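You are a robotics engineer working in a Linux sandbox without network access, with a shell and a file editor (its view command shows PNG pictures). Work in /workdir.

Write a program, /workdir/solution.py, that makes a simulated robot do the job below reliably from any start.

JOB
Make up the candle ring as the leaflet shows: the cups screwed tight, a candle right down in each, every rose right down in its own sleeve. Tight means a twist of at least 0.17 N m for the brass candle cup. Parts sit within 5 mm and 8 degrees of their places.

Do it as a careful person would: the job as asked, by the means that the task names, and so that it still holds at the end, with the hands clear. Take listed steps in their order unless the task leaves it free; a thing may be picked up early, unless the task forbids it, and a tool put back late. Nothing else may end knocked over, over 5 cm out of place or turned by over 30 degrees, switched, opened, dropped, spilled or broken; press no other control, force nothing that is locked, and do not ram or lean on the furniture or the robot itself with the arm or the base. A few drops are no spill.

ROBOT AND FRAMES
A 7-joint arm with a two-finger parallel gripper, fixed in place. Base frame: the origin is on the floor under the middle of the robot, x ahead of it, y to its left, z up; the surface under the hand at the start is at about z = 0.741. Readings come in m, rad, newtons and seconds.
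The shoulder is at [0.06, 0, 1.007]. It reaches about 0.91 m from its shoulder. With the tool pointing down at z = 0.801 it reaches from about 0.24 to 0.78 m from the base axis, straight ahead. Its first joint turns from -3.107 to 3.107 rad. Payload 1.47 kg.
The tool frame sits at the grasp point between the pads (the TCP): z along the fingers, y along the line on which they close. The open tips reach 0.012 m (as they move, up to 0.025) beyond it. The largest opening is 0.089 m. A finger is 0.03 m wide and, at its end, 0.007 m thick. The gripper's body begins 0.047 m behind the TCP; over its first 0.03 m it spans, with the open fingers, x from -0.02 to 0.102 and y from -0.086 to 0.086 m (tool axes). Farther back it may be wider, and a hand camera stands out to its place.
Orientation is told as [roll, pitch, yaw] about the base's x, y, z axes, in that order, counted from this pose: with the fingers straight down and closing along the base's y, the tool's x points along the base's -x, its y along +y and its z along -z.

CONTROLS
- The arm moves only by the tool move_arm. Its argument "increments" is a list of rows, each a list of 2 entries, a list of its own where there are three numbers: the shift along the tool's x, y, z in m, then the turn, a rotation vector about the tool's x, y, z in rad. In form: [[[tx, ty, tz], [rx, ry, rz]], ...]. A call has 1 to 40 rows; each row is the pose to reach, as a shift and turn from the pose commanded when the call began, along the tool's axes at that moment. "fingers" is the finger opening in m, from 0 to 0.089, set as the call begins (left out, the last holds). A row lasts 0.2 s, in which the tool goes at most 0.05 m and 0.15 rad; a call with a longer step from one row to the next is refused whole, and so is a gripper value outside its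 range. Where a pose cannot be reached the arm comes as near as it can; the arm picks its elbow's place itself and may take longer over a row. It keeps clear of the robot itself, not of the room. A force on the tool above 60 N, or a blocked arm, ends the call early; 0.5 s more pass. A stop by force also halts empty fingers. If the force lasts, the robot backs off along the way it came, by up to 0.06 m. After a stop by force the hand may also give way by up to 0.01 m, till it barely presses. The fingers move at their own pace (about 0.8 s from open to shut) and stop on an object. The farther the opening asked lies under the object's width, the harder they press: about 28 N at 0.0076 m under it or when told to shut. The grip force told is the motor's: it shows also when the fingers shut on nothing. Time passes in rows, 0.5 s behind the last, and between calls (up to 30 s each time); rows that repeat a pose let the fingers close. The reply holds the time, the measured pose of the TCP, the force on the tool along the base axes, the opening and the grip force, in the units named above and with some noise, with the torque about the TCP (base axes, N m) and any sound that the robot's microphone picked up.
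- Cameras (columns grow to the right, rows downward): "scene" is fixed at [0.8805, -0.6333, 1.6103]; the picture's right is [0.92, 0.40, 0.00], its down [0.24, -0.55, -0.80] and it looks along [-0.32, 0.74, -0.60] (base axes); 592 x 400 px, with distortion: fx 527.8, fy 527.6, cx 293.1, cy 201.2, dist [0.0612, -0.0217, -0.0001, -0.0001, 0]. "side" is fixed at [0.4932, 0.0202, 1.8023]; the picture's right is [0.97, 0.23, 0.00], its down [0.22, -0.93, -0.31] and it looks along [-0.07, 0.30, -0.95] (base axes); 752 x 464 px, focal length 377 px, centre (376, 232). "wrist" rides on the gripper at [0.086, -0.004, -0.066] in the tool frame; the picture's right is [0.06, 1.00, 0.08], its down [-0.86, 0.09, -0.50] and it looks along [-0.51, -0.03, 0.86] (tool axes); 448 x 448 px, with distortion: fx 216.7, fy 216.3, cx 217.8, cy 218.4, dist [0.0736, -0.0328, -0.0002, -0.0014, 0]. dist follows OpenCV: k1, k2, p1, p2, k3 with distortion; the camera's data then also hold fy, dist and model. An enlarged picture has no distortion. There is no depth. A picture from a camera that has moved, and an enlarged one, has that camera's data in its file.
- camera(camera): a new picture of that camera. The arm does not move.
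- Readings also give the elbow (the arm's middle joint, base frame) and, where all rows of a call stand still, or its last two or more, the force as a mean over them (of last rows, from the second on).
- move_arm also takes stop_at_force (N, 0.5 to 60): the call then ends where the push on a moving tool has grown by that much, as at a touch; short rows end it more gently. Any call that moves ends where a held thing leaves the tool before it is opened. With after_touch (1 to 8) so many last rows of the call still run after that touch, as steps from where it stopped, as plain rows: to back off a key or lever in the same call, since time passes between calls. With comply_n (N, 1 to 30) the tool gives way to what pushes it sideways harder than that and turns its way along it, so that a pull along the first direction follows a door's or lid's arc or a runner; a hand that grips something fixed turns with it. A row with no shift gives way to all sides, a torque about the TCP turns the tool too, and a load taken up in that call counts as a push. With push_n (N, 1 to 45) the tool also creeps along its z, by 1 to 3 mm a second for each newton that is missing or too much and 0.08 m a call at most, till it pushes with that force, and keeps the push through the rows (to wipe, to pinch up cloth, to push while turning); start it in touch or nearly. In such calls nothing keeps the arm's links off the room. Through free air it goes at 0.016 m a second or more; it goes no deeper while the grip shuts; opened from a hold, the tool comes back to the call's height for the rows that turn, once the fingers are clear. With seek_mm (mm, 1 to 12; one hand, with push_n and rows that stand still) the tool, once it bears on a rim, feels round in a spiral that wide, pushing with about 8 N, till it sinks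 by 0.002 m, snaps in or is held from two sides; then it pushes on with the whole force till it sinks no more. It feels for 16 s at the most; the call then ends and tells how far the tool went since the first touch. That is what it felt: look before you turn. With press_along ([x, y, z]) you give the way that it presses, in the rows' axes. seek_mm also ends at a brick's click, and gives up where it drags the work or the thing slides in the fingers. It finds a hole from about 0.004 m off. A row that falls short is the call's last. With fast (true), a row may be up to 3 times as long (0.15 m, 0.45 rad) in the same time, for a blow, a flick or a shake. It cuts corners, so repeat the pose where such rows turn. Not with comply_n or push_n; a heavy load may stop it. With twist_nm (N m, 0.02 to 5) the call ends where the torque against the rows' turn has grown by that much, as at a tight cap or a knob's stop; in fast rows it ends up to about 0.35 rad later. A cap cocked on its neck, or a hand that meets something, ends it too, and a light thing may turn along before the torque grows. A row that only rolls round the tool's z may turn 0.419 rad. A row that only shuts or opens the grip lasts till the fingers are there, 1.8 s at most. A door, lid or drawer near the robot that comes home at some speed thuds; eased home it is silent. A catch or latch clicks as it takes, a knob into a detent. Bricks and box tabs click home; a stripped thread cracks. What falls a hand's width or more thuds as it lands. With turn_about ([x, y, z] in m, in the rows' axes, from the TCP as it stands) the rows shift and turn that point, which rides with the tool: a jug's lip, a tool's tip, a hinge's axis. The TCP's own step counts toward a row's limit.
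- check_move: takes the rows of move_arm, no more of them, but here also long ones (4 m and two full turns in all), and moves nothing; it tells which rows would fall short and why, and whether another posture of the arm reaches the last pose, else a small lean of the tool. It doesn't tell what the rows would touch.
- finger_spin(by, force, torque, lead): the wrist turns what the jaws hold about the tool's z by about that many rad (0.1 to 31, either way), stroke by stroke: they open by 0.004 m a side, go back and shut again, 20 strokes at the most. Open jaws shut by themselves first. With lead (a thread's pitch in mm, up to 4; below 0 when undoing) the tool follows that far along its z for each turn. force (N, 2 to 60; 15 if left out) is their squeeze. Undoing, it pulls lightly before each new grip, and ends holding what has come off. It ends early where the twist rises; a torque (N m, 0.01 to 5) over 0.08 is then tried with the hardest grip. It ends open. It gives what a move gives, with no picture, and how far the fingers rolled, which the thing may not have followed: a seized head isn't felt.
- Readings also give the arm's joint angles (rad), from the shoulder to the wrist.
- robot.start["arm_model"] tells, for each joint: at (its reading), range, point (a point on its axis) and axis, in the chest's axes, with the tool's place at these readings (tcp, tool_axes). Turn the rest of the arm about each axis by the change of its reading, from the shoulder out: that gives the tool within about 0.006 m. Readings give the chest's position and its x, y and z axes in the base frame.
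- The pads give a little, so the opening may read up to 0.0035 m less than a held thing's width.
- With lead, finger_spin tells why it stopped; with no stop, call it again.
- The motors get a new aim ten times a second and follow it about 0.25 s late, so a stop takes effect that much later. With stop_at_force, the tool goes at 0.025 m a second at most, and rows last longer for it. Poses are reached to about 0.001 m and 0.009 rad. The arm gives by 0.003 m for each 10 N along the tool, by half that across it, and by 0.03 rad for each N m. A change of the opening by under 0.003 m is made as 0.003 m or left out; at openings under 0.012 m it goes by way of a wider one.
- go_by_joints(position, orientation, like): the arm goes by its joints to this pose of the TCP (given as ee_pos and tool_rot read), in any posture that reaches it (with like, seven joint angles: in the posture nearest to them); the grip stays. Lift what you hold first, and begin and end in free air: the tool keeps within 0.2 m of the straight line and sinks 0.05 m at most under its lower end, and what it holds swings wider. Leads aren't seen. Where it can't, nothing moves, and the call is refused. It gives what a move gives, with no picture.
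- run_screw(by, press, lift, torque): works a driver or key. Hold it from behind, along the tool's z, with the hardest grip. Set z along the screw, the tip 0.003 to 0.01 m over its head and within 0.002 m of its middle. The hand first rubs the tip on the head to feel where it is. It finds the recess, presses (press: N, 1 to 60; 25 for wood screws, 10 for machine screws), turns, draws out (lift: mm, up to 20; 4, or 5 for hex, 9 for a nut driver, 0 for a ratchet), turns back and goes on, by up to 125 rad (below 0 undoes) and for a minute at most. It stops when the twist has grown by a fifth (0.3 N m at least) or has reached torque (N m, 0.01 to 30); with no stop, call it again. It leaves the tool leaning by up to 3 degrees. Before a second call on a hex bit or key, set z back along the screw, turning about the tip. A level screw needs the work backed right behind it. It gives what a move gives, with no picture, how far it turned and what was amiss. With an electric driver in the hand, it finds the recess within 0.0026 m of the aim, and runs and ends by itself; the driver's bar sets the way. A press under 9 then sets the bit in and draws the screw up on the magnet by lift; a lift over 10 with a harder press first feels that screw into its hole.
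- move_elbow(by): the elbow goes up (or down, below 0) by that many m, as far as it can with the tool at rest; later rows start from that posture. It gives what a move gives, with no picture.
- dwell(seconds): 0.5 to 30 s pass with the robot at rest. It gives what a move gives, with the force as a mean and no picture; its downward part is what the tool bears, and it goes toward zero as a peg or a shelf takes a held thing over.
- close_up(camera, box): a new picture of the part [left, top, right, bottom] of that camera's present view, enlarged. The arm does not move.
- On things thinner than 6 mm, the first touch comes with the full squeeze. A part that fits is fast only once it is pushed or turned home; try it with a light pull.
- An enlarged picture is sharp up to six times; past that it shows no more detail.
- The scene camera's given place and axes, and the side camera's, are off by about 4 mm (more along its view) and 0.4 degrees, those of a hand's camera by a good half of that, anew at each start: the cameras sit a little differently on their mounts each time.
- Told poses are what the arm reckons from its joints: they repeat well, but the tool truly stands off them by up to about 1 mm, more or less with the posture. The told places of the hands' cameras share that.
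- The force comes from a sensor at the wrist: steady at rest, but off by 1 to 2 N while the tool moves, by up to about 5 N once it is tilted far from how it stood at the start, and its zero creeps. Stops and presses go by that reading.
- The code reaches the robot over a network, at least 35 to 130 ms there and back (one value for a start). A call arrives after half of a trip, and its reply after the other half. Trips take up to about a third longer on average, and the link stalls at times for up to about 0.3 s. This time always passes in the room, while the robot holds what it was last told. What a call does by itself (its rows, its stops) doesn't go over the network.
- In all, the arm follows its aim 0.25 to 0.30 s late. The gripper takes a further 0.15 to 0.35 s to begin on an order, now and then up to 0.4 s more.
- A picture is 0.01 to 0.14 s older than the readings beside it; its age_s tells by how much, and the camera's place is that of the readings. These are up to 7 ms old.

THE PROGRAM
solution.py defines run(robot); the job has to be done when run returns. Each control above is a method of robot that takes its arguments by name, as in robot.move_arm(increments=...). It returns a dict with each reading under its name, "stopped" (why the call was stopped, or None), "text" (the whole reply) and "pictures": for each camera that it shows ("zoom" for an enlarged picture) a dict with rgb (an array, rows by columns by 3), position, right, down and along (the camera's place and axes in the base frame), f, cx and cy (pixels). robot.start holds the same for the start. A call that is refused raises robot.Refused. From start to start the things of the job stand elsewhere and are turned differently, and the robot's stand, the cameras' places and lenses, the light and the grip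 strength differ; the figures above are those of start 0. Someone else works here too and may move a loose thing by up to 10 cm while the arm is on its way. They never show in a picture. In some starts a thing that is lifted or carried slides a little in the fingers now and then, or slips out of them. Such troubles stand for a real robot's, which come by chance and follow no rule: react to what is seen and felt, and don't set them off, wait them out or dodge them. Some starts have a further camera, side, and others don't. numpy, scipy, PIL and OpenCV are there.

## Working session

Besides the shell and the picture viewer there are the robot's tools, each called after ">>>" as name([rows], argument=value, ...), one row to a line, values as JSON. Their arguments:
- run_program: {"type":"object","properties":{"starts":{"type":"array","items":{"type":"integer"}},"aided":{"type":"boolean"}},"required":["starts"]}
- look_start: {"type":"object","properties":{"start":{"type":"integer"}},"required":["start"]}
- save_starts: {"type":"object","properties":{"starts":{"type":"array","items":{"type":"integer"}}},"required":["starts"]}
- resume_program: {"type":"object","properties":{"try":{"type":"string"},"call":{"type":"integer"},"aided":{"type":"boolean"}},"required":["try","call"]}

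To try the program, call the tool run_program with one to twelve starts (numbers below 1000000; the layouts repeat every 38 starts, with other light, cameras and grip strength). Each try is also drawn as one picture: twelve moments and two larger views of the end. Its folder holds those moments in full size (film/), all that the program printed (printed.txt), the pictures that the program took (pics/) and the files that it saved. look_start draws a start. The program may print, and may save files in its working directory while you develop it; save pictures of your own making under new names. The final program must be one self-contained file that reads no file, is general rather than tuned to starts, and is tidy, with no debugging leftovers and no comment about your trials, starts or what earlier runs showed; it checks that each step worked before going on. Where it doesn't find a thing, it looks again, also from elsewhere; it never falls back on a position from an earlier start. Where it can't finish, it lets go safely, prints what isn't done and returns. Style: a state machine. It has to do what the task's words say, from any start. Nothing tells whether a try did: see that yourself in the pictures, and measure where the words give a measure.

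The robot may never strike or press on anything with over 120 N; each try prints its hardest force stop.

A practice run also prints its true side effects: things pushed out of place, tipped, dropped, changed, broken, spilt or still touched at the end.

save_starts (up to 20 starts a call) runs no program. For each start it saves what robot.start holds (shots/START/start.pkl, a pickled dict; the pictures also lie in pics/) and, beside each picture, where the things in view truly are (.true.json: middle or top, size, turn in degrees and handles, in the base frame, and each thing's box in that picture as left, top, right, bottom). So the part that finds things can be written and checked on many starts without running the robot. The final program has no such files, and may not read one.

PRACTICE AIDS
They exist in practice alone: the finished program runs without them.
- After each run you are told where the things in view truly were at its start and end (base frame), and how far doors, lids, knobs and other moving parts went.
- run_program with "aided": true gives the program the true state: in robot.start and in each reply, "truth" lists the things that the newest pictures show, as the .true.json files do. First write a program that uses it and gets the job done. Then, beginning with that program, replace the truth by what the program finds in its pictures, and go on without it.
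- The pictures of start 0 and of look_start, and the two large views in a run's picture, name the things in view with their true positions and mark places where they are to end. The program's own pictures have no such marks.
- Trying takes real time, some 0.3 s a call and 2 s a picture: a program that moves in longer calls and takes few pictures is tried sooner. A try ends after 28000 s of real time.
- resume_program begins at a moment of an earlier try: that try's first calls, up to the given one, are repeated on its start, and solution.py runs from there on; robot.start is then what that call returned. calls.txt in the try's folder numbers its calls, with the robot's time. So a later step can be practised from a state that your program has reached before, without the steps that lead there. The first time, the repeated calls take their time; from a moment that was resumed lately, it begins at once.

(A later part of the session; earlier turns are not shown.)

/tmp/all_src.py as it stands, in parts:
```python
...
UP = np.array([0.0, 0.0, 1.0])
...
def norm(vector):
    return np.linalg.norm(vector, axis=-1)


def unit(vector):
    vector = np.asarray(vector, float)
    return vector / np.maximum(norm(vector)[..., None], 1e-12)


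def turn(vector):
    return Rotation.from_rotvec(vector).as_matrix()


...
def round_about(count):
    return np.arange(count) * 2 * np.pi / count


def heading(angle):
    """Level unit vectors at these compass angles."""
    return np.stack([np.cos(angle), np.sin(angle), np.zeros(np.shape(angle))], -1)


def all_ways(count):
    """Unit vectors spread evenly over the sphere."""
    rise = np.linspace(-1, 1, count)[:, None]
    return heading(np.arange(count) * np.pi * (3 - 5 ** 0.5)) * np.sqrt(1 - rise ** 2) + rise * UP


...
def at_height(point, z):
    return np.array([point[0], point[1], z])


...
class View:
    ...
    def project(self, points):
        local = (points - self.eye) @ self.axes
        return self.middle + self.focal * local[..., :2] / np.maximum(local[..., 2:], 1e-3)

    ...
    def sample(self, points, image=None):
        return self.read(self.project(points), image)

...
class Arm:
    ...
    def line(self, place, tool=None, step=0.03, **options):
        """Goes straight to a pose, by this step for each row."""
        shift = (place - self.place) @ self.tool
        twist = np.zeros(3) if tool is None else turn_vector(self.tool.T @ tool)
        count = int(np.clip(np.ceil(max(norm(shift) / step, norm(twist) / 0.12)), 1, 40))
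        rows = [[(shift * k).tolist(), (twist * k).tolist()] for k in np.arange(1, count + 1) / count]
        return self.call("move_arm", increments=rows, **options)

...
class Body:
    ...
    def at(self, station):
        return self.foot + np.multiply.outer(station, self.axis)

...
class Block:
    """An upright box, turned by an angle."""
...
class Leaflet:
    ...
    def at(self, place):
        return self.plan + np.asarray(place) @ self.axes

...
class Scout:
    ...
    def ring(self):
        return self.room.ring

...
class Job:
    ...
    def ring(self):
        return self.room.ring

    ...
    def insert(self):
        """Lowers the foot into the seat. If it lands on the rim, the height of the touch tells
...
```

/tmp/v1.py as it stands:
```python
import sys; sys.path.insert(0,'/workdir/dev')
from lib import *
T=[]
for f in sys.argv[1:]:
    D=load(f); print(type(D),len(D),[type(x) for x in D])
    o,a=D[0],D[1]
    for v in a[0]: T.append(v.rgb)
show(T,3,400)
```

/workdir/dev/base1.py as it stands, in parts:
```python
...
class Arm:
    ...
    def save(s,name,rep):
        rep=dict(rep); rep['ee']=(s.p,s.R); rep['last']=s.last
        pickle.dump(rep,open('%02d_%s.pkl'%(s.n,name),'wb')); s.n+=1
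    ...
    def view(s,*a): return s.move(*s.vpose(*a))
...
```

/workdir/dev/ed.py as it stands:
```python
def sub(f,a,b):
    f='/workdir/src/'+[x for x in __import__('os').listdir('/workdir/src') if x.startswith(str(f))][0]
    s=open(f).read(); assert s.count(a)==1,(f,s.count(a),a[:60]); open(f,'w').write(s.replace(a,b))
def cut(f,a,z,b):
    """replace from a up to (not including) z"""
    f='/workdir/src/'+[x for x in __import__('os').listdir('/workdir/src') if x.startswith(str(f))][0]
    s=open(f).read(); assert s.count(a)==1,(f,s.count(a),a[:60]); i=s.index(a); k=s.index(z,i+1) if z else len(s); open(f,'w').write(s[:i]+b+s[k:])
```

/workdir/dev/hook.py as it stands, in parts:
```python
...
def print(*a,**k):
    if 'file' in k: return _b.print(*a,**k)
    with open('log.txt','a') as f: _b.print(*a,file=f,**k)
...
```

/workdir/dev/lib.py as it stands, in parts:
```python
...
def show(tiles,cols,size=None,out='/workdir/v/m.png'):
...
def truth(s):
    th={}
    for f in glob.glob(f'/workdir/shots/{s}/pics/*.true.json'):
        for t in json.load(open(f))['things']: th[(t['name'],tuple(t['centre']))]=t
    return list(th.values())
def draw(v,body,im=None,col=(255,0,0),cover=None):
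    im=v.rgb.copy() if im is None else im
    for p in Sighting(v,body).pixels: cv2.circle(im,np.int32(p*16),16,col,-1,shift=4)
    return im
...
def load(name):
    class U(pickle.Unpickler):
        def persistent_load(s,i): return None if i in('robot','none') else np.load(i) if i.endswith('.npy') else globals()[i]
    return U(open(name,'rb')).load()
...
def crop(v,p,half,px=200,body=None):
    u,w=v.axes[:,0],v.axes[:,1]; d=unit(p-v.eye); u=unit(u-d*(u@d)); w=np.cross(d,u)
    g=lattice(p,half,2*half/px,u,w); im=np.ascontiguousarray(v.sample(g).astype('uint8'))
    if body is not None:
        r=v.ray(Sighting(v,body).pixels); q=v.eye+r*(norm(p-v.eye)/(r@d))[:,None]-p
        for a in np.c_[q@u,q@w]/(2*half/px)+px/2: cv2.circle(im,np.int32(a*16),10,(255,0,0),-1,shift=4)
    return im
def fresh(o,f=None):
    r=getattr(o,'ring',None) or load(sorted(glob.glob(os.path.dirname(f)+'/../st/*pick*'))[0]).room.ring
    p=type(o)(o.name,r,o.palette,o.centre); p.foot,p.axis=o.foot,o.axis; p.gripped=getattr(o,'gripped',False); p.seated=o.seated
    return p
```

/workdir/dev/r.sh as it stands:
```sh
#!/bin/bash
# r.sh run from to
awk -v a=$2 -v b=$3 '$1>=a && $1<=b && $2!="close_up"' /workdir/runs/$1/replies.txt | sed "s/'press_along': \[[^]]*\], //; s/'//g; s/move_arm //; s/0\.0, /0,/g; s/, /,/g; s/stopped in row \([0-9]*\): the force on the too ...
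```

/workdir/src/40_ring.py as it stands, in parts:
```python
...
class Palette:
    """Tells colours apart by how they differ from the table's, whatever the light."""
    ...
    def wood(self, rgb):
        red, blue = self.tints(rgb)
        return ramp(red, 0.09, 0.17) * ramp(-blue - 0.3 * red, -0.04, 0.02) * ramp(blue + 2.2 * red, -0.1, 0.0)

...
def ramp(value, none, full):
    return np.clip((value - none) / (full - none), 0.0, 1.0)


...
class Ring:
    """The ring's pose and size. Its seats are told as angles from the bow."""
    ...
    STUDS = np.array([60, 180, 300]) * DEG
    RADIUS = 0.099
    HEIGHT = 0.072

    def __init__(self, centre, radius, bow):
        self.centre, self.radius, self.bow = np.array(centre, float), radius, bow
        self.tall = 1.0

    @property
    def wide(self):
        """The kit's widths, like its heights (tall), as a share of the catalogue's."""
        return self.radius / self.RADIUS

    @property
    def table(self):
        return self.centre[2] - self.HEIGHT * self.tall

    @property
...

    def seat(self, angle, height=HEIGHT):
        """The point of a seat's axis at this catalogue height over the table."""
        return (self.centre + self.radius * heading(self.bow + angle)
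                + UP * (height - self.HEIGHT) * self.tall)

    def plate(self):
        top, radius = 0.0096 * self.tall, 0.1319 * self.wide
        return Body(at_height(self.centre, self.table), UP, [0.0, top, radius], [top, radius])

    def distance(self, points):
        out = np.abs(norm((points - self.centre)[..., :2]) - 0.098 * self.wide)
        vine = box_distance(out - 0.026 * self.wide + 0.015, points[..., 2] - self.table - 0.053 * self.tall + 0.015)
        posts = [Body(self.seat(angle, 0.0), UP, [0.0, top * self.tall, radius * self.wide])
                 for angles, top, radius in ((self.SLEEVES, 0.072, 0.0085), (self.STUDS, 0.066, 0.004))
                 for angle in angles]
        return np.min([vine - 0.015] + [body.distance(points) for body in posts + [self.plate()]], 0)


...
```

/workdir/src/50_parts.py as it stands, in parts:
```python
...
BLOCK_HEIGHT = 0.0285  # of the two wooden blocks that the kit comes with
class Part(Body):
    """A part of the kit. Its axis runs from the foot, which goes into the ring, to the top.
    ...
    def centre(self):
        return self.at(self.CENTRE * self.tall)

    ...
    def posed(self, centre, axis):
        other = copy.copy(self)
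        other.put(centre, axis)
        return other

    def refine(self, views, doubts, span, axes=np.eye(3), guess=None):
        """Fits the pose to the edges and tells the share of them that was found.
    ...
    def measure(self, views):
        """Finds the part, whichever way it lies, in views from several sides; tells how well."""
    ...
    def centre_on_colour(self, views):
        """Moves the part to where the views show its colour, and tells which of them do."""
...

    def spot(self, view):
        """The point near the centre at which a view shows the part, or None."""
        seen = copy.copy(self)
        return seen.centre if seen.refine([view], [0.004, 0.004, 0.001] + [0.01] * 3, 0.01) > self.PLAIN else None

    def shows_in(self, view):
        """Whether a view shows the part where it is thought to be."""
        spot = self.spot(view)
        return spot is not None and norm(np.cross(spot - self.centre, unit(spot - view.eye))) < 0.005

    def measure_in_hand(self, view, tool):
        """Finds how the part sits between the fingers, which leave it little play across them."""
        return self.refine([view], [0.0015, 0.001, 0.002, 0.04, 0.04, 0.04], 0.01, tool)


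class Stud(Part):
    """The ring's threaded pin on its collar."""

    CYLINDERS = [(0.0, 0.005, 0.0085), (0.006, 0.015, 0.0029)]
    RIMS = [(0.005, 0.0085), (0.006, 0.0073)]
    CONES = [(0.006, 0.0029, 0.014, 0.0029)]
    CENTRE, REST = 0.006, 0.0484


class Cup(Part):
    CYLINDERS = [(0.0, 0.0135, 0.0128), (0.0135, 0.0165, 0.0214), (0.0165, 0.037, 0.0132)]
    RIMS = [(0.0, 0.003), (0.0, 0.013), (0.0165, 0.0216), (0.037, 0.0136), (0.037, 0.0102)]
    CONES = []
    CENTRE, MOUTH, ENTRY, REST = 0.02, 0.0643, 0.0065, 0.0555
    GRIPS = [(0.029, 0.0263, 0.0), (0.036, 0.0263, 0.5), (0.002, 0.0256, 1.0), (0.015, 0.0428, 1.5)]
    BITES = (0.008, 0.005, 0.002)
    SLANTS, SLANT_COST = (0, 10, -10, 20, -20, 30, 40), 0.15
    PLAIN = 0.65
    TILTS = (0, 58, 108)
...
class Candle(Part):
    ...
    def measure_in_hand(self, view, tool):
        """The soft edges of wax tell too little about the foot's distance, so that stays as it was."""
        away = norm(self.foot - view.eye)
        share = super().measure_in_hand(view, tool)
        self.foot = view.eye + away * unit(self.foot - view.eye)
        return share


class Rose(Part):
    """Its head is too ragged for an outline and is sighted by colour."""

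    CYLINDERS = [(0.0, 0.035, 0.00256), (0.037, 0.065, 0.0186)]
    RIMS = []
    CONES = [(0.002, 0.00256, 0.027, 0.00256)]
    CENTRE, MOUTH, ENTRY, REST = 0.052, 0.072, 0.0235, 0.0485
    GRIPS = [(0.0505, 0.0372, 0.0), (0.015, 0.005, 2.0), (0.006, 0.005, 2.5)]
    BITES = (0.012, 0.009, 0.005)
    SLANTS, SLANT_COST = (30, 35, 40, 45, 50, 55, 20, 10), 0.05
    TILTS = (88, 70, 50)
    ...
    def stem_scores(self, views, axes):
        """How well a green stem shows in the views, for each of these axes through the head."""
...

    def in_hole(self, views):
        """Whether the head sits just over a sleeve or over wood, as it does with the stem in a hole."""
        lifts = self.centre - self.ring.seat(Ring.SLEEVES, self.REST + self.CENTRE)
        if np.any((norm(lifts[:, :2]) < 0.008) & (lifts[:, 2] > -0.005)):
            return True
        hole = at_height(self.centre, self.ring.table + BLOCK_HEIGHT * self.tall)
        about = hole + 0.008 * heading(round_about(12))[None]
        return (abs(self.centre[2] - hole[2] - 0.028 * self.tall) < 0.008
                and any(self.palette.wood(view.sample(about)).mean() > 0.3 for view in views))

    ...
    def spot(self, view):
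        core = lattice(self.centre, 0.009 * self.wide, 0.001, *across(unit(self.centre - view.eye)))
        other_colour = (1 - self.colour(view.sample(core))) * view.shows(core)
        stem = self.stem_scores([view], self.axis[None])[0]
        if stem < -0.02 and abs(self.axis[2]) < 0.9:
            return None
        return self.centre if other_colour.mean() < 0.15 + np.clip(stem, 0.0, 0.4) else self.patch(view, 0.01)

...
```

```bash
cd /workdir && python - <<'E'
import sys; sys.path.insert(0,'dev')
from ed import *
cut('50','''    def in_hole(self, views):''','''    def spot(self, view):
        core''','''    def in_sleeve(self):
        lifts = self.centre - self.ring.seat(Ring.SLEEVES, self.REST + self.CENTRE)
        return np.any((norm(lifts[:, :2]) < 0.008) & (lifts[:, 2] > -0.005))

    def in_block(self, views):
        """Whether the head sits just over wood, as it does with the stem in a hole."""
        hole = at_height(self.centre, self.ring.table + BLOCK_HEIGHT * self.tall)
        about = hole + 0.008 * heading(round_about(12))[None]
        return (abs(self.centre[2] - hole[2] - 0.028 * self.tall) < 0.008
                and any(self.palette.wood(view.sample(about)).mean() > 0.3 for view in views))

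    def fits(self, views):
        """Yields fitted poses with their shares: along the stem, or upright where a hole hides that."""
        views = self.centre_on_colour(views)
        if not views or norm(self.centre - self.ring.knot) < 0.018:
            return
        if self.in_sleeve():
            yield self.posed(self.centre, UP), 1.0
        axes = all_ways(6000)
        feet = self.centre[2] - axes[:, 2] * self.CENTRE * self.tall - self.ring.table
        unsupported = ramp(-feet, 0.003, 0.008) + ramp(feet, 0.003, 0.008) * ramp(axes[:, 2], 0.5, 0.8)
        scores = self.stem_scores(views, axes) - 0.06 * unsupported
        if scores.max() > 0.04:
            rose = self.posed(self.centre, axes[scores.argmax()])
            yield rose, rose.refine(views, [0.0015] * 3 + [0.1] * 3, 0.003)
        if self.in_block(views):
            yield self.posed(self.centre, UP), 0.7

''')
E
cat > /tmp/v2.py <<'E'
import sys; sys.path.insert(0,'/workdir/dev')
from lib import *
import re
for f in sorted(glob.glob('runs/02[5-7]*/w/*_measure_*rose.pkl')):
    if 'in_hand' in f: continue
    o,a,k=load(f); o=fresh(o); views=a[0]
    run=f.split('/')[1]; n=int(os.path.basename(f)[:4])
    tr=[np.array(m[1].split(),float) for l in open(f'runs/{run}/truth.txt') if (m:=re.match(r'\d+ '+o.name+r' pick \[(.*?)\]',l))]
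    sh=o.measure(views)
    d=min(norm(t-o.at(0.0325*o.tall)) for t in tr)
    if sh<0.85 or d>0.004: print(run[4:],n,o.name[:4],'d%.1f'%(d*1000),'sh%.2f'%sh,o.axis.round(2),'knot %.0f'%(1000*norm(o.centre-o.ring.knot)),'stem %.2f'%o.stem_scores(views,o.axis[None])[0])
E
python /tmp/v2.py &
cat > /tmp/v4.py <<'E'
import sys; sys.path.insert(0,'/workdir/dev')
from lib import *
new=Palette.stem; N=0
for f in sorted(glob.glob('runs/02[5-7]*/w/*_measure_in_hand_*rose.pkl')+glob.glob('runs/02[5-7]*/w/*_shows_in_*rose.pkl')):
    o,a,k=load(f); R=[]; N+=1
    for fn in (Palette.green,new):
        Palette.stem=fn; p=fresh(o)
        R.append((p.measure_in_hand(*a),p.foot) if 'hand' in f else (p.shows_in(*a)*1,p.foot))
    if abs(R[0][0]-R[1][0])>0.1 or norm(R[0][1]-R[1][1])>0.001: print(f[5:-4],np.round([R[0][0],R[1][0]],2),((R[1][1]-R[0][1])*1000).round(1))
print(N)
E
python /tmp/v4.py > /tmp/o4.txt; wait; cat /tmp/o4.txt
```

```text
start4 137 yell d1.4 sh0.77 [-0.99 -0.15  0.01] knot 323 stem 0.52
start4 149 pink d1.9 sh0.70 [0. 0. 1.] knot 397 stem -0.29
start5 148 purp d1.2 sh0.69 [-0.02  0.02  1.  ] knot 413 stem 0.33
start4 139 yell d1.5 sh0.73 [-0.99 -0.16  0.  ] knot 324 stem 0.39
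start4 151 pink d1.6 sh0.46 [-0.04 -0.14  0.99] knot 396 stem 0.21
start8 128 yell d3.8 sh0.68 [-0.01 -0.01  1.  ] knot 208 stem 0.37
start8 134 yell d4.1 sh0.99 [-0.  0.  1.] knot 146 stem 0.53
start8 150 purp d1.6 sh0.70 [-0.   -0.02  1.  ] knot 398 stem 0.30
start1 127 yell d1.6 sh0.72 [ 0.01 -0.01  1.  ] knot 274 stem 0.27
start1 139 pink d2.9 sh0.61 [0.01 0.01 1.  ] knot 361 stem 0.35
start1 145 pink d0.9 sh0.80 [-0.01  0.    1.  ] knot 421 stem 0.51
start1 151 purp d1.4 sh0.73 [-0.    0.01  1.  ] knot 450 stem 0.46
start1 157 purp d1.3 sh0.79 [-0.01 -0.01  1.  ] knot 460 stem 0.37
start10 686 purp d3.3 sh0.00 [0. 0. 1.] knot 256 stem -0.12
start11 741 purp d4.2 sh0.95 [ 0.49  0.31 -0.82] knot 49 stem 0.30
start12 142 yell d91.9 sh0.00 [0. 0. 1.] knot 129 stem -0.10
start12 148 yell d89.8 sh0.00 [0. 0. 1.] knot 132 stem -0.08
start12 155 yell d230.2 sh0.00 [0. 0. 1.] knot 259 stem -0.10
start12 617 yell d4.3 sh0.90 [0.01 0.01 1.  ] knot 59 stem 0.30
start12 733 yell d2.4 sh0.79 [ 0.   -0.01  1.  ] knot 58 stem 0.26
start13 103 yell d1.0 sh0.70 [0. 0. 1.] knot 329 stem 0.04
start13 149 pink d211.5 sh0.00 [0. 0. 1.] knot 3 stem -0.11
start13 568 yell d1.7 sh0.70 [0. 0. 1.] knot 329 stem 0.27
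start9 114 yell d0.9 sh0.70 [0. 0. 1.] knot 319 stem -0.05
start9 139 yell d89.8 sh0.00 [0. 0. 1.] knot 119 stem -0.07
start9 148 yell d210.2 sh0.00 [0. 0. 1.] knot 117 stem -0.10
start9 570 yell d1.4 sh0.70 [0. 0. 1.] knot 319 stem -0.02
start9 619 yell d1.6 sh0.70 [0. 0. 1.] knot 319 stem -0.00
start9 669 yell d0.9 sh0.70 [0. 0. 1.] knot 319 stem -0.04
start9 719 yell d1.2 sh0.70 [0. 0. 1.] knot 319 stem -0.02
start9 768 yell d0.8 sh0.70 [0. 0. 1.] knot 319 stem 0.01
start9 818 yell d1.2 sh0.70 [0. 0. 1.] knot 319 stem -0.03
start9 868 yell d1.4 sh0.70 [0. 0. 1.] knot 319 stem 0.01
025_start4/w/0582_measure_in_hand_yellowrose [0.82 1.  ] [-0.3  0.6  0.2]
025_start4/w/0589_measure_in_hand_yellowrose [0.86 1.  ] [-0.1  0.2 -0. ]
026_start8/w/0569_measure_in_hand_yellowrose [0.96 0.96] [-0.1 -0.8  0.9]
027_start11/w/0644_measure_in_hand_purplerose [0.82 1.  ] [ 5.1 -2.9  0.1]
444
```

```bash
cd /workdir && python /tmp/v1.py runs/026_start4/w/0151_measure_pinkrose.pkl runs/027_start1/w/0139_measure_pinkrose.pkl runs/027_start10/w/0686_measure_purplerose.pkl runs/027_start12/w/0617_measure_yellowrose.pkl >/dev/null; python -c "
from PIL import Image
i=Image.open('v/m.png'); i.resize((900,1200)).save('v/m.png')"; dev/r.sh 027_start12 618 626;  dev/r.sh 027_start12 677 683; dev/r.sh 027_start12 734 742
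```

```text
618 {fingers: 0.0625,rows: (1,[[0,0,0],[0,0,0]])} 931.2 [0.3364,-0.1192,0.8942] [-0.004,-0.351,-2.88] [-1.0,0.0,0.3] [0.01,-0.14,0.01] 0.0619 0.0
619 go_by_joints {} 933.9 [0.2647,-0.187,0.886] [0.005,-0.335,0.78] [-1.3,0.2,0.4] [-0.07,-0.18,-0.05] 0.0619 0.1
620 go_by_joints {} 934.9 [0.228,-0.153,0.8268] [0.006,-0.335,0.783] [-1.2,0.1,0.3] [-0.04,-0.18,-0.04] 0.0619 0.1
622 {stop_at_force: 4.0,rows: (13,[[0.0198,-0.0007,0.0571],[0.0016,-0.0012,-0.0012]])} 938.3 [0.2286,-0.1535,0.7746] [-0.003,-0.337,0.787] [-2.1,0.4,2.5] [-0.09,-0.26,-0.05] 0.0619 0.2 TOUCH
623 {stop_at_force: 8,rows: (4,[[-0.0099,-0.0001,-0.0283],[0,0,0.0]])} 940.1 [0.2285,-0.1538,0.8047] [-0.002,-0.335,0.786] [-1.3,0.3,0.5] [-0.08,-0.18,-0.05] 0.0619 0.1
624 {stop_at_force: 8,rows: (4,[[-0.0099,-0.0001,-0.0283],[0,0,0.0]])} 941.9 [0.2287,-0.1535,0.8337] [0.0,-0.335,0.786] [-1.2,0.1,0.3] [-0.05,-0.17,-0.04] 0.0619 0.1
625 {stop_at_force: 8,rows: (4,[[-0.0099,0,-0.0283],[0,0,0.0]])} 943.7 [0.2283,-0.1537,0.8643] [-0.002,-0.335,0.786] [-1.2,0.3,0.4] [-0.08,-0.18,-0.04] 0.0619 0.1
626 {stop_at_force: 8,rows: (4,[[-0.0099,-0.0001,-0.0283],[0,0,0.0]])} 946.1 [0.2289,-0.1534,0.894] [-0.002,-0.333,0.786] [-1.3,0.1,0.4] [-0.05,-0.19,-0.05] 0.0619 0.1
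677 {fingers: 0.0625,rows: (1,[[0,0,0],[0,0,0]])} 1015.6 [0.3536,-0.114,0.86] [0.002,0.002,-2.883] [-1.2,0.0,0.3] [-0.01,-0.18,0.0] 0.0626 0.2
678 go_by_joints {} 1016.5 [0.354,-0.1141,0.8869] [0.003,0.002,-2.884] [-1.0,0.0,0.4] [-0.02,-0.15,0.0] 0.0626 0.0
679 go_by_joints {} 1018.3 [0.2319,-0.1519,0.8864] [0.002,-0.178,2.091] [-1.0,0.2,0.1] [-0.04,-0.15,-0.02] 0.0626 0.1
680 go_by_joints {} 1019.3 [0.2317,-0.152,0.8256] [0.004,-0.18,2.096] [-1.3,-0.1,-0.2] [-0.01,-0.18,-0.04] 0.0626 0.0
682 {stop_at_force: 4.0,rows: (12,[[0.0111,-0.0004,0.0584],[-0.0022,0.0015,0.0026]])} 1022.3 [0.2326,-0.1526,0.7797] [0.0,-0.178,2.096] [-1.4,0.2,1.0] [-0.04,-0.2,-0.03] 0.0626 0.2 TOUCH
683 {stop_at_force: 8,rows: (4,[[-0.0053,0,-0.0295],[0,0,0.0]])} 1024.1 [0.2322,-0.1523,0.8095] [0.011,-0.18,2.093] [-1.2,0.1,0.0] [-0.03,-0.18,-0.03] 0.0626 0.1
734 {fingers: 0.0625,rows: (1,[[0,0,0],[0,0,0]])} 1094.5 [0.3405,-0.147,0.8936] [-0.002,-0.348,3.14] [-1.2,0.2,-0.2] [-0.04,-0.16,0.01] 0.0626 0.0
735 go_by_joints {} 1096.4 [0.3397,-0.1474,1.1516] [0.004,-0.345,3.138] [-1.2,0.1,-0.1] [-0.02,-0.15,0.01] 0.0626 0.1
736 go_by_joints {} 1097.6 [0.2368,-0.1512,1.1515] [-0.012,-0.18,-3.142] [-1.1,0.2,0.1] [-0.04,-0.15,0.0] 0.0626 0.0
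737 go_by_joints {} 1098.9 [0.2697,-0.1793,0.9874] [-0.003,-0.191,3.14] [-1.2,0.3,0.3] [-0.06,-0.17,0.01] 0.0626 0.0
738 go_by_joints {} 1100.3 [0.2366,-0.1515,0.8312] [-0.011,-0.183,3.14] [-1.1,0.7,0.1] [-0.1,-0.18,0.03] 0.0626 0.0
740 {stop_at_force: 4.0,rows: (12,[[0.0114,0.0003,0.0586],[0.0006,0.0018,-0.003]])} 1103.5 [0.2376,-0.1509,0.7718] [-0.016,-0.18,-3.133] [-1.1,0.2,-0.1] [-0.04,-0.16,0.01] 0.0626 0.1
741 {fingers: 0,rows: (1,[[0,0,0],[0,0,0]])} 1105.4 [0.2376,-0.1509,0.7719] [-0.016,-0.18,-3.135] [-1.1,0.2,0.0] [-0.04,-0.16,0.01] 0.0432 27.7
742 {stop_at_force: 12,rows: (13,[[-0.0107,-0.0009,-0.059],[0,0,0.0]])} 1108.6 [0.2375,-0.1507,0.8323] [-0.014,-0.18,-3.135] [-1.1,0.2,-0.1] [-0.04,-0.16,0.01] 0.0432 28.2
```

View /workdir/v/m.png

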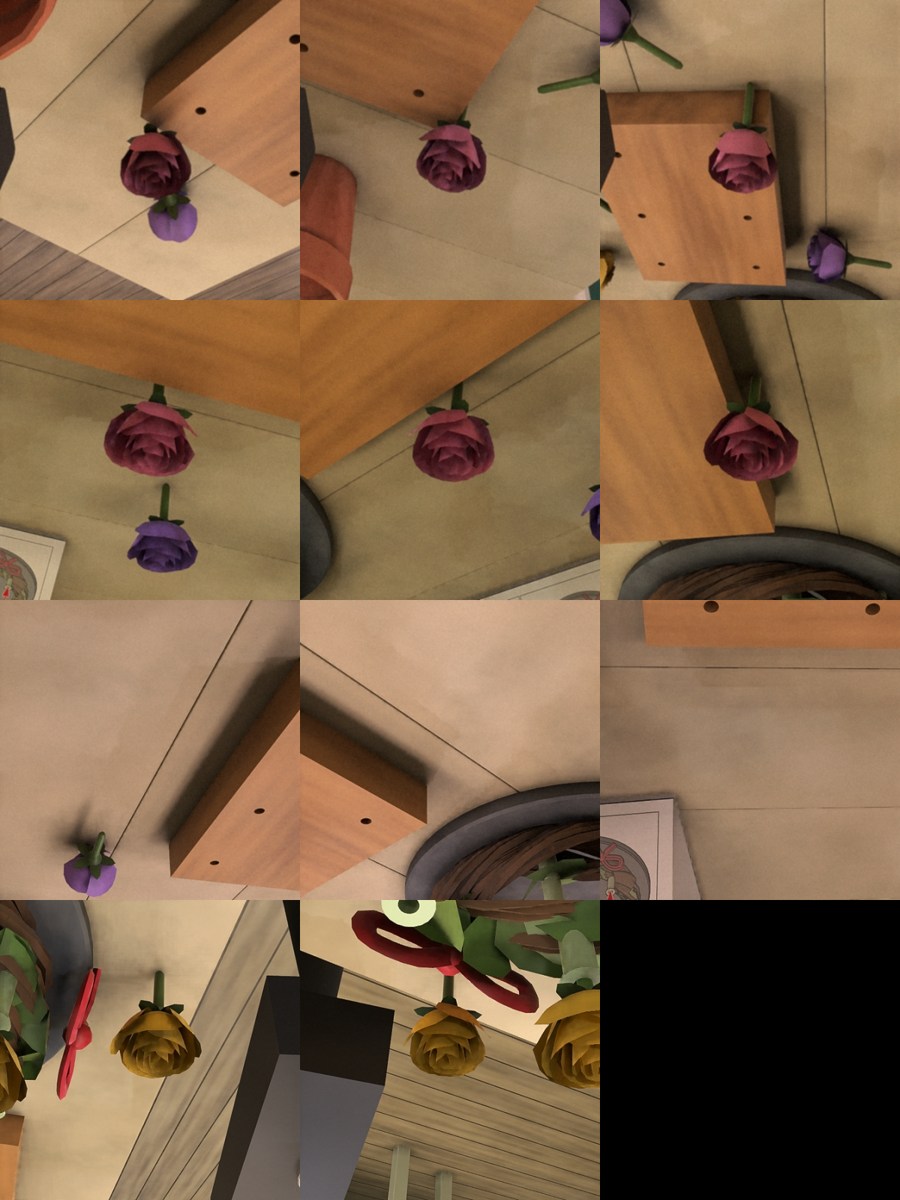

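```bash
cd /workdir && cat > /tmp/v5.py <<'E'
import sys; sys.path.insert(0,'/workdir/dev')
from lib import *
T=[]
for f in ['runs/027_start13/w/0149_measure_pinkrose.pkl','runs/027_start12/w/0617_measure_yellowrose.pkl']:
    o,a,k=load(f); r=o.ring
    for v in a[0][:2]:
        im=v.rgb.copy(); A=turn(UP*r.bow); h=np.array([0.007*r.wide,0.042*r.wide,0.028*r.tall])
        C=np.array(list(itertools.product((-1,1),repeat=3)))
        P=v.project(r.knot+(C*h)@A.T)
        for i in range(8):
            for j in range(i):
                if np.abs(C[i]-C[j]).sum()==2: cv2.line(im,np.int32(P[i]),np.int32(P[j]),(0,255,255),1)
        T.append(im)
show(T,4,350)
E
python /tmp/v5.py; grep -n "candle" runs/027_start13/truth.txt | tail -8;  dev/r.sh 027_start13 772 812 230
```

```text
78:787 cream taper candle [0.396 0.186 0.846] [0.019, 0.019, 0.105] None
79:791 cream taper candle [0.353 0.197 0.805] [0.019, 0.019, 0.105] None
80:793 cream taper candle [0.352 0.197 0.817] [0.019, 0.019, 0.105] None
81:795 cream taper candle [0.353 0.197 0.829] [0.019, 0.019, 0.105] None
82:797 cream taper candle [0.352 0.197 0.841] [0.019, 0.019, 0.105] None
83:802 cream taper candle [0.349 0.197 0.855] [0.019, 0.019, 0.105] None
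84:804 cream taper candle [0.349 0.197 0.867] [0.019, 0.019, 0.105] None
85:806 cream taper candle [0.349 0.197 0.879] [0.019, 0.019, 0.105] None
772 {fingers: 0.0377,rows: (1,[[0,0,0],[0,0,0]])} 1201.7 [0.2542,0.2785,0.8136] [-0.028,-0.51,-1.293] [0.5,-0.7,-0.1] [0.06,0.06,0.0] 0.0375 0.1
773 go_by_joints {} 1202.7 [0.2544,0.2793,0.8373] [-0.028,-0.508,-1.293] [0.8,-0.5,0.2] [0.06,0.1,-0.03] 0.0375 0.0
774 go_by_joints {} 1204.4 [0.5209,0.1841,0.8364] [-0.004,-0.004,-2.096] [1.0,-0.4,-0.4] [0.06,0.15,0.0] 0.0375 0.1
775 go_by_joints {} 1205.3 [0.5209,0.1843,0.8066] [-0.002,-0.002,-2.094] [0.9,-0.3,-0.2] [0.02,0.14,0.01] 0.0375 0.1
777 {stop_at_force: 4.0,rows: (12,[[0.0001,-0.0001,0.0599],[-0.0027,0.0002,0.0004]])} 1208.7 [0.5207,0.1843,0.7468] [-0.002,-0.002,-2.094] [1.0,-0.1,-0.5] [0.0,0.15,0.01] 0.0375 0.1
778 {fingers: 0,rows: (1,[[0,0,0],[0,0,0]])} 1210.2 [0.5206,0.1843,0.7466] [-0.002,-0.002,-2.094] [0.9,0.0,-0.4] [-0.03,0.15,0.02] 0.0177 28.3
779 {stop_at_force: 12,rows: (12,[[-0.0001,-0.0001,-0.06],[0,0,0.0]])} 1213.2 [0.5201,0.1844,0.8071] [-0.002,-0.002,-2.094] [0.8,-0.1,-0.3] [-0.01,0.13,0.0] 0.0177 27.5
780 go_by_joints {} 1214.6 [0.5209,0.1836,0.8675] [-0.002,-0.002,-2.094] [0.6,-0.3,-0.6] [0.02,0.09,0.01] 0.0177 27.6
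781 go_by_joints {} 1216.2 [0.3508,0.1978,0.8624] [-0.003,-0.004,-1.835] [0.7,0.1,-0.6] [-0.04,0.1,0.03] 0.0177 27.8
783 {rows: (1,[[-0,-0.0001,-0.012],[0,0,0.0]])} 1217.4 [0.3512,0.1975,0.8742] [-0.003,-0.002,-1.836] [1.0,-0.3,-0.4] [0.02,0.15,0.01] 0.0177 28.0
785 {stop_at_force: 6,rows: (2,[[-0.0003,0.0004,0.0099],[0.0019,0.0628,-0.0003]])} 1218.8 [0.3513,0.1968,0.8648] [0.002,0.061,-1.834] [0.9,0.0,-0.7] [-0.02,0.14,0.03] 0.0177 27.5
786 go_by_joints {} 1219.8 [0.3954,0.1853,0.8751] [0.0,0.06,-1.836] [0.8,-0.1,-0.7] [-0.01,0.13,0.03] 0.0177 27.5
788 {rows: (4,[[-0.001,-0.0456,0.0103],[0,0,0.0]])} 1221.3 [0.3504,0.1959,0.8646] [0.002,0.059,-1.834] [0.9,-0.3,-0.7] [0.02,0.15,0.02] 0.0177 27.9
790 {stop_at_force: 6,rows: (7,[[-0.0019,0.002,0.0305],[0.0065,-0.0001,0.0004]])} 1223.7 [0.3525,0.1958,0.8339] [0.0,0.06,-1.836] [1.0,0.2,-0.6] [-0.05,0.15,0.02] 0.0177 28.6
792 {rows: (1,[[0.0007,-0,-0.012],[0,0,0.0]])} 1224.9 [0.3522,0.1963,0.8464] [-0.004,0.061,-1.836] [1.2,0.0,-0.3] [-0.01,0.16,0.04] 0.0177 28.2
794 {rows: (1,[[0.0007,-0.0001,-0.012],[0,0,0.0]])} 1226.1 [0.3524,0.1957,0.8584] [-0.004,0.061,-1.836] [0.8,0.0,-0.5] [-0.02,0.13,0.03] 0.0177 27.7
796 {rows: (1,[[0.0007,-0.0001,-0.012],[0,0,0.0]])} 1227.2 [0.3524,0.1957,0.8705] [-0.004,0.061,-1.836] [0.7,-0.2,-0.3] [0.01,0.11,0.03] 0.0177 27.8
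798 {rows: (1,[[0.0007,-0.0001,-0.012],[0,0,0.0]])} 1228.3 [0.352,0.1959,0.8816] [-0.004,0.061,-1.836] [1.0,-0.3,-0.5] [0.02,0.14,0.03] 0.0177 28.0
799 go_by_joints {} 1231.0 [0.3562,0.1956,0.8718] [0.005,-0.206,2.88] [1.0,-0.1,-0.8] [0.0,0.17,0.01] 0.0177 27.9
801 {rows: (1,[[-0.0025,0.0001,-0.0117],[0,0,0.0]])} 1232.2 [0.3555,0.1956,0.8833] [0.005,-0.204,2.881] [0.8,-0.2,-0.6] [0.01,0.11,0.02] 0.0177 27.7
803 {rows: (1,[[-0.0025,0.0001,-0.0117],[0,0,0.0]])} 1233.5 [0.3556,0.1954,0.8954] [0.005,-0.204,2.881] [0.5,-0.2,-0.9] [0.02,0.09,0.01] 0.0177 28.2
805 {rows: (1,[[-0.0024,0.0001,-0.0117],[0,0,0.0]])} 1234.8 [0.3559,0.1955,0.9077] [0.005,-0.204,2.881] [0.7,-0.5,-0.6] [0.05,0.1,0.0] 0.0177 28.4
807 {rows: (1,[[-0.0024,0.0001,-0.0117],[0,0,0.0]])} 1235.9 [0.3557,0.1961,0.9189] [0.005,-0.204,2.881] [0.7,-0.5,-0.7] [0.05,0.12,0.01] 0.0177 28.0
808 go_by_joints {} 1239.1 [0.457,0.0467,0.8188] [0.042,-0.407,-1.848] [0.3,-0.5,-0.3] [0.05,0.05,0.0] 0.0177 28.0
809 {stop_at_force: 3,rows: (10,[[0.0186,-0.0023,0.0441],[0.002,0.0059,0.0005]])} 1241.7 [0.4562,0.0461,0.7712] [0.038,-0.398,-1.848] [0.5,-0.6,-0.6] [0.04,0.08,-0.01] 0.0177 27.7
810 {stop_at_force: 3,rows: (17,[[0.0098,-0.0006,0.0222],[0,0,0.0]])} 1245.8 [0.4564,0.0467,0.7468] [0.038,-0.398,-1.848] [0.4,-0.4,-0.4] [0.03,0.07,-0.01] 0.0177 27.5
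811 {stop_at_force: 8,rows: (4,[[-0.0116,0.0011,-0.0276],[0,0,0.0]])} 1247.7 [0.4559,0.0462,0.7766] [0.037,-0.398,-1.849] [0.6,-0.4,-0.5] [0.01,0.09,-0.02] 0.0177 27.8
812 {stop_at_force: 8,rows: (4,[[-0.0116,0.001,-0.0276],[0,0,0.0]])} 1249.5 [0.4563,0.0471,0.8067] [0.039,-0.396,-1.848] [0.5,-0.8,-0.5] [0.07,0.09,-0.01] 0.0177 28.0
```

View /workdir/v/m.png

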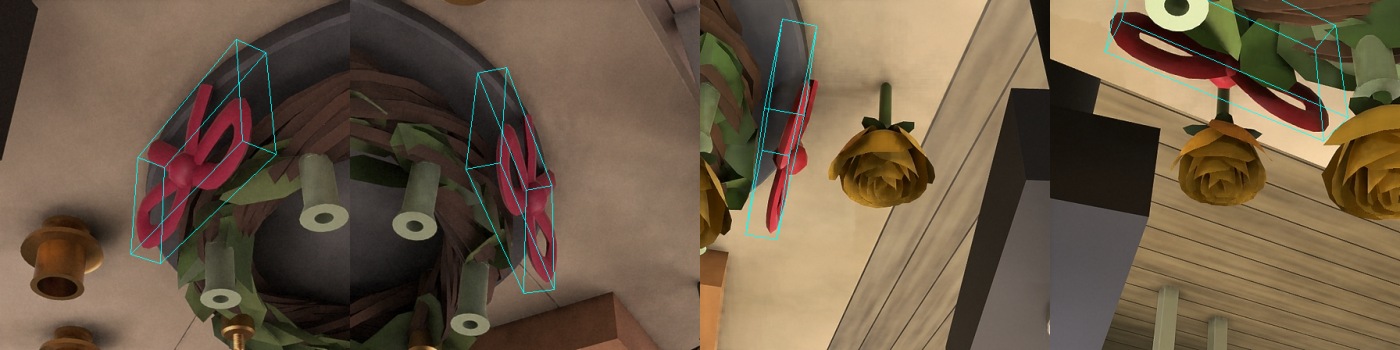

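```bash
cd /workdir && python - <<'E'
import sys; sys.path.insert(0,'dev')
from ed import *
cut('40','''    @property
    def knot(self):''','''    def seat(self''','')
sub('40','''    def distance(self, points):
        out =''','''    def ribbon(self):
        half = [0.008 * self.wide, 0.042 * self.wide, 0.028 * self.tall]
        return Block(at_height(self.centre + 1.28 * self.radius * heading(self.bow), self.table + half[2]), half, self.bow)

    def distance(self, points):
        out =''')
sub('40','posts + [self.plate()]','posts + [self.plate(), self.ribbon()]')
sub('50','self.ring.knot','self.ring.ribbon().centre')
E
cat > /tmp/v6.py <<'E'
import sys; sys.path.insert(0,'/workdir/dev')
from lib import *
T=[]
for f in sys.argv[1:]:
    o,a,k=load(f); o=fresh(o); v,tool=a
    im=draw(v,o,col=(0,0,255)); f0=o.foot.copy(); sh=Part.measure_in_hand(o,v,tool); draw(v,o,im)
    print(f[5:28],round(sh,2),((o.foot-f0)@tool*1000).round(1),(o.axis@tool).round(3),(unit(o.foot-v.eye)@tool).round(2))
    T.append(im)
show(T,3,448)
E
python /tmp/v6.py $(ls runs/027_start13/w/*in_hand_candle.pkl | head -6)
```

```text
027_start13/w/0782_meas 0.84 [-4.5  1.3 -2. ] [ 0.059 -0.023 -0.998] [-0.54  0.    0.84]
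027_start13/w/0784_meas 0.78 [ 0.  -1.1 -1.2] [ 0.06  -0.007 -0.998] [-0.54 -0.    0.84]
027_start13/w/0791_meas 0.92 [ 6.  -0.2  4.1] [-0.014  0.007 -1.   ] [-0.51 -0.    0.86]
027_start13/w/0793_meas 0.85 [ 7.4 -1.   0.8] [-0.095  0.016 -0.995] [-0.48 -0.01  0.88]
027_start13/w/0795_meas 0.89 [4.2 0.2 1.3] [-0.139  0.013 -0.99 ] [-0.45 -0.01  0.89]
027_start13/w/0797_meas 0.88 [ 5.3  1.1 -1.4] [-0.201  0.009 -0.979] [-0.43 -0.    0.9 ]
```

View /workdir/v/m.png

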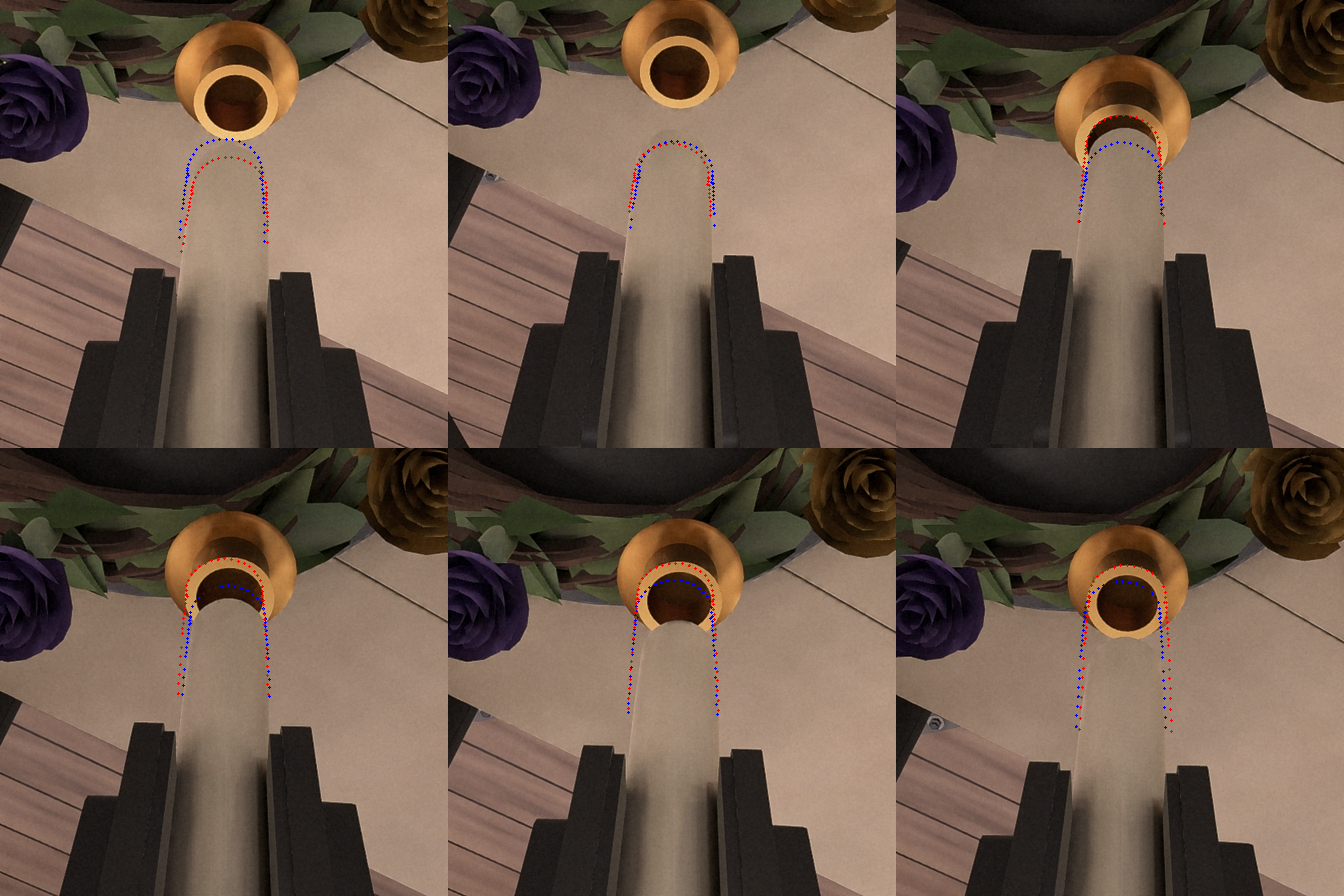

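```bash
cd /workdir && sed -n '/^class View/,$p' src/10_geometry.py | grep -A7 -e "def sample" -e "def read" -e "def shows" -e "^def lattice"; python - <<'E'
import sys; sys.path.insert(0,'dev')
from ed import *
cut('50','''    def measure_in_hand(self, view, tool):
        """The soft edges''','''

class Rose''','''    def measure_in_hand(self, view, tool):
        """Sights the foot where the candle's own colour ends; against a like background it stays as it was."""
        logs = np.log(cv2.GaussianBlur(np.float32(view.rgb), (0, 0), 1.0) + 10)
        toward = unit(view.eye - self.foot)
        side = unit(np.cross(self.axis, toward))
        front, onward = np.cross(side, self.axis), np.cross(side, toward)
        station, radius = self.rims[0]
        unlike = logs - np.median(view.sample(self.at([np.linspace(0.015, 0.04, 12)]) + radius * front, logs)[0], 0)
        shade = unlike.mean(2)
        other = np.float32(np.maximum(ramp(norm(unlike - shade[..., None]), 0.08, 0.2), ramp(np.abs(shade), 0.3, 0.6)))
        spokes = heading(np.linspace(-1.2, 1.2, 25))[:, :2] @ [front, side]
        outward = unit(np.cross(np.cross(self.axis, spokes), toward))
        shifts = np.array(list(itertools.product(np.arange(-60, 61), np.arange(-15, 16)))) * 0.0002 @ [onward, side]
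        rims = self.at(station) + radius * spokes + shifts[:, None]
        within = np.max([view.sample(rims - depth * outward, other) for depth in (0.0003, 0.001, 0.002, 0.004)], 0)
        beyond = np.mean([view.sample(rims + depth * outward, other) for depth in (0.0003, 0.0007)], 0)
        scores = (beyond - within).mean(1)
        self.dbg = scores.max()
        if scores.max() > 0.5:
            self.foot = self.foot + shifts[scores.argmax()]
            return 1.0
        return 1.0 - within[len(shifts) // 2].mean()
''')
E
cat > /tmp/v6.py <<'E'
import sys; sys.path.insert(0,'/workdir/dev')
from lib import *
T=[]
for f in sorted(glob.glob('runs/02[5-7]*/w/*in_hand_candle.pkl')):
    o,a,k=load(f); o=fresh(o); v,tool=a
    if 'start13' in f:
        if '0782' in f: rel=((o.foot-v.eye)@tool,o.axis@tool)
        o.foot,o.axis=v.eye+tool@rel[0],tool@rel[1]
    p=copy.copy(o); Part.measure_in_hand(p,v,tool); p.foot=v.eye+norm(o.foot-v.eye)*unit(p.foot-v.eye)
    f0=o.foot.copy(); sh=o.measure_in_hand(v,tool)
    if o.dbg<0.75 or norm(p.foot-o.foot)>0.0006:
        print(len(T),f[7:24],round(sh,2),round(float(o.dbg),2),((o.foot-f0)@tool*1000).round(1),((p.foot-f0)@tool*1000).round(1))
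        T.append(crop(v,o.foot,0.025,160,o))
print(len(glob.glob('runs/02[5-7]*/w/*in_hand_candle.pkl')))
show(T,8)
E
python /tmp/v6.py
```

```text
    def read(self, pixels, image=None):
        """The picture, or an image of its size, at a table of pixels; 0 outside."""
        image = np.float32(self.rgb if image is None else image)
        return cv2.remap(image, np.float32(np.clip(pixels, -9, 9999)), None, cv2.INTER_LINEAR)

    def sample(self, points, image=None):
        return self.read(self.project(points), image)

    def shows(self, points):
        """Which of a table of points lie in the picture and not behind the hand."""
        return self.sample(points, self.unmasked) > 0.99

    def mask(self, corners):
        hull = cv2.convexHull(np.int32(np.clip(self.project(corners), -5000, 5000)))
        cv2.fillConvexPoly(self.unmasked, hull, 0)
0 5_start0/w/0758_m 1.0 0.61 [-0.7  0.2 -0.4] [-0.4 -0.2 -0.2]
1 5_start0/w/0783_m 1.0 0.73 [-0.9  0.  -0.5] [-0.8 -0.3 -0.5]
2 5_start0/w/0785_m 1.0 0.57 [ 0.7 -0.1  0.4] [ 0.6 -0.3  0.3]
3 5_start3/w/0616_m 1.0 0.57 [-0.2  1.  -0.1] [-0.1  1.  -0. ]
4 5_start3/w/0642_m 1.0 0.72 [-0.7 -0.6 -0.4] [-0.5 -0.9 -0.3]
5 5_start4/w/0861_m 0.34 0.48 [0. 0. 0.] [-1.   1.  -0.6]
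6 5_start4/w/0863_m 1.0 0.22 [0. 0. 0.] [0.4 0.1 0.2]
7 5_start6/w/0604_m 1.0 0.59 [0.2 0.2 0.1] [0.5 0.3 0.3]
8 5_start6/w/0606_m 0.99 0.37 [0. 0. 0.] [ 0.5 -0.1  0.3]
9 5_start6/w/0617_m 1.0 0.59 [-0.1 -0.6 -0.1] [ 0.  -0.3  0. ]
10 5_start6/w/0630_m 1.0 0.56 [-0.5 -0.8 -0.3] [-0.4 -0.7 -0.2]
11 6_start2/w/0638_m 0.69 0.41 [0. 0. 0.] [-0.2  0.8 -0.1]
12 6_start2/w/0640_m 1.0 0.2 [0. 0. 0.] [-0.4  0.3 -0.2]
13 6_start4/w/0804_m 1.0 0.5 [-1.4  0.8 -0.8] [-1.3  0.8 -0.7]
14 6_start4/w/0806_m 0.94 0.19 [0. 0. 0.] [-0.2  0.2 -0.1]
15 6_start7/w/0640_m 1.0 0.22 [0. 0. 0.] [ 0.  -1.1  0. ]
16 6_start7/w/0691_m 0.56 0.42 [0. 0. 0.] [-0.9 -0.8 -0.5]
17 6_start7/w/0693_m 0.87 0.4 [0. 0. 0.] [-0.4  0.1 -0.2]
18 6_start8/w/0592_m 0.56 0.4 [0. 0. 0.] [-0.6  0.8 -0.3]
19 7_start1/w/0603_m 1.0 0.67 [-0.3  0.2 -0.2] [0.  0.3 0. ]
20 7_start1/w/0655_m 1.0 0.67 [-1.6 -0.6 -0.8] [-1.8 -0.4 -0.9]
21 7_start10/w/0843_ 1.0 0.13 [0. 0. 0.] [-1.4  0.2 -0.8]
22 7_start11/w/0959_ 0.39 0.45 [0. 0. 0.] [-1.2  0.4 -0.7]
23 7_start12/w/0826_ 1.0 0.69 [-0.9  0.7 -0.5] [-0.7  0.6 -0.4]
24 7_start13/w/0782_ 0.96 0.19 [0. 0. 0.] [-4.1  1.3 -2.6]
25 7_start13/w/0784_ 1.0 0.21 [0. 0. 0.] [-1.3  1.  -0.8]
26 7_start13/w/0791_ 1.0 0.9 [-1.4  1.  -0.8] [1.6 0.5 1. ]
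27 7_start13/w/0793_ 1.0 0.9 [-1.4  1.  -0.8] [ 7.5 -0.4  4.3]
28 7_start13/w/0795_ 1.0 0.57 [-1.6  1.  -0.9] [ 9.6 -0.5  5.4]
29 7_start13/w/0797_ 0.59 0.3 [0. 0. 0.] [-1.3  1.  -0.8]
30 7_start13/w/0800_ 1.0 0.73 [-1.4  1.2 -0.8] [-1.4  1.  -0.9]
109
```

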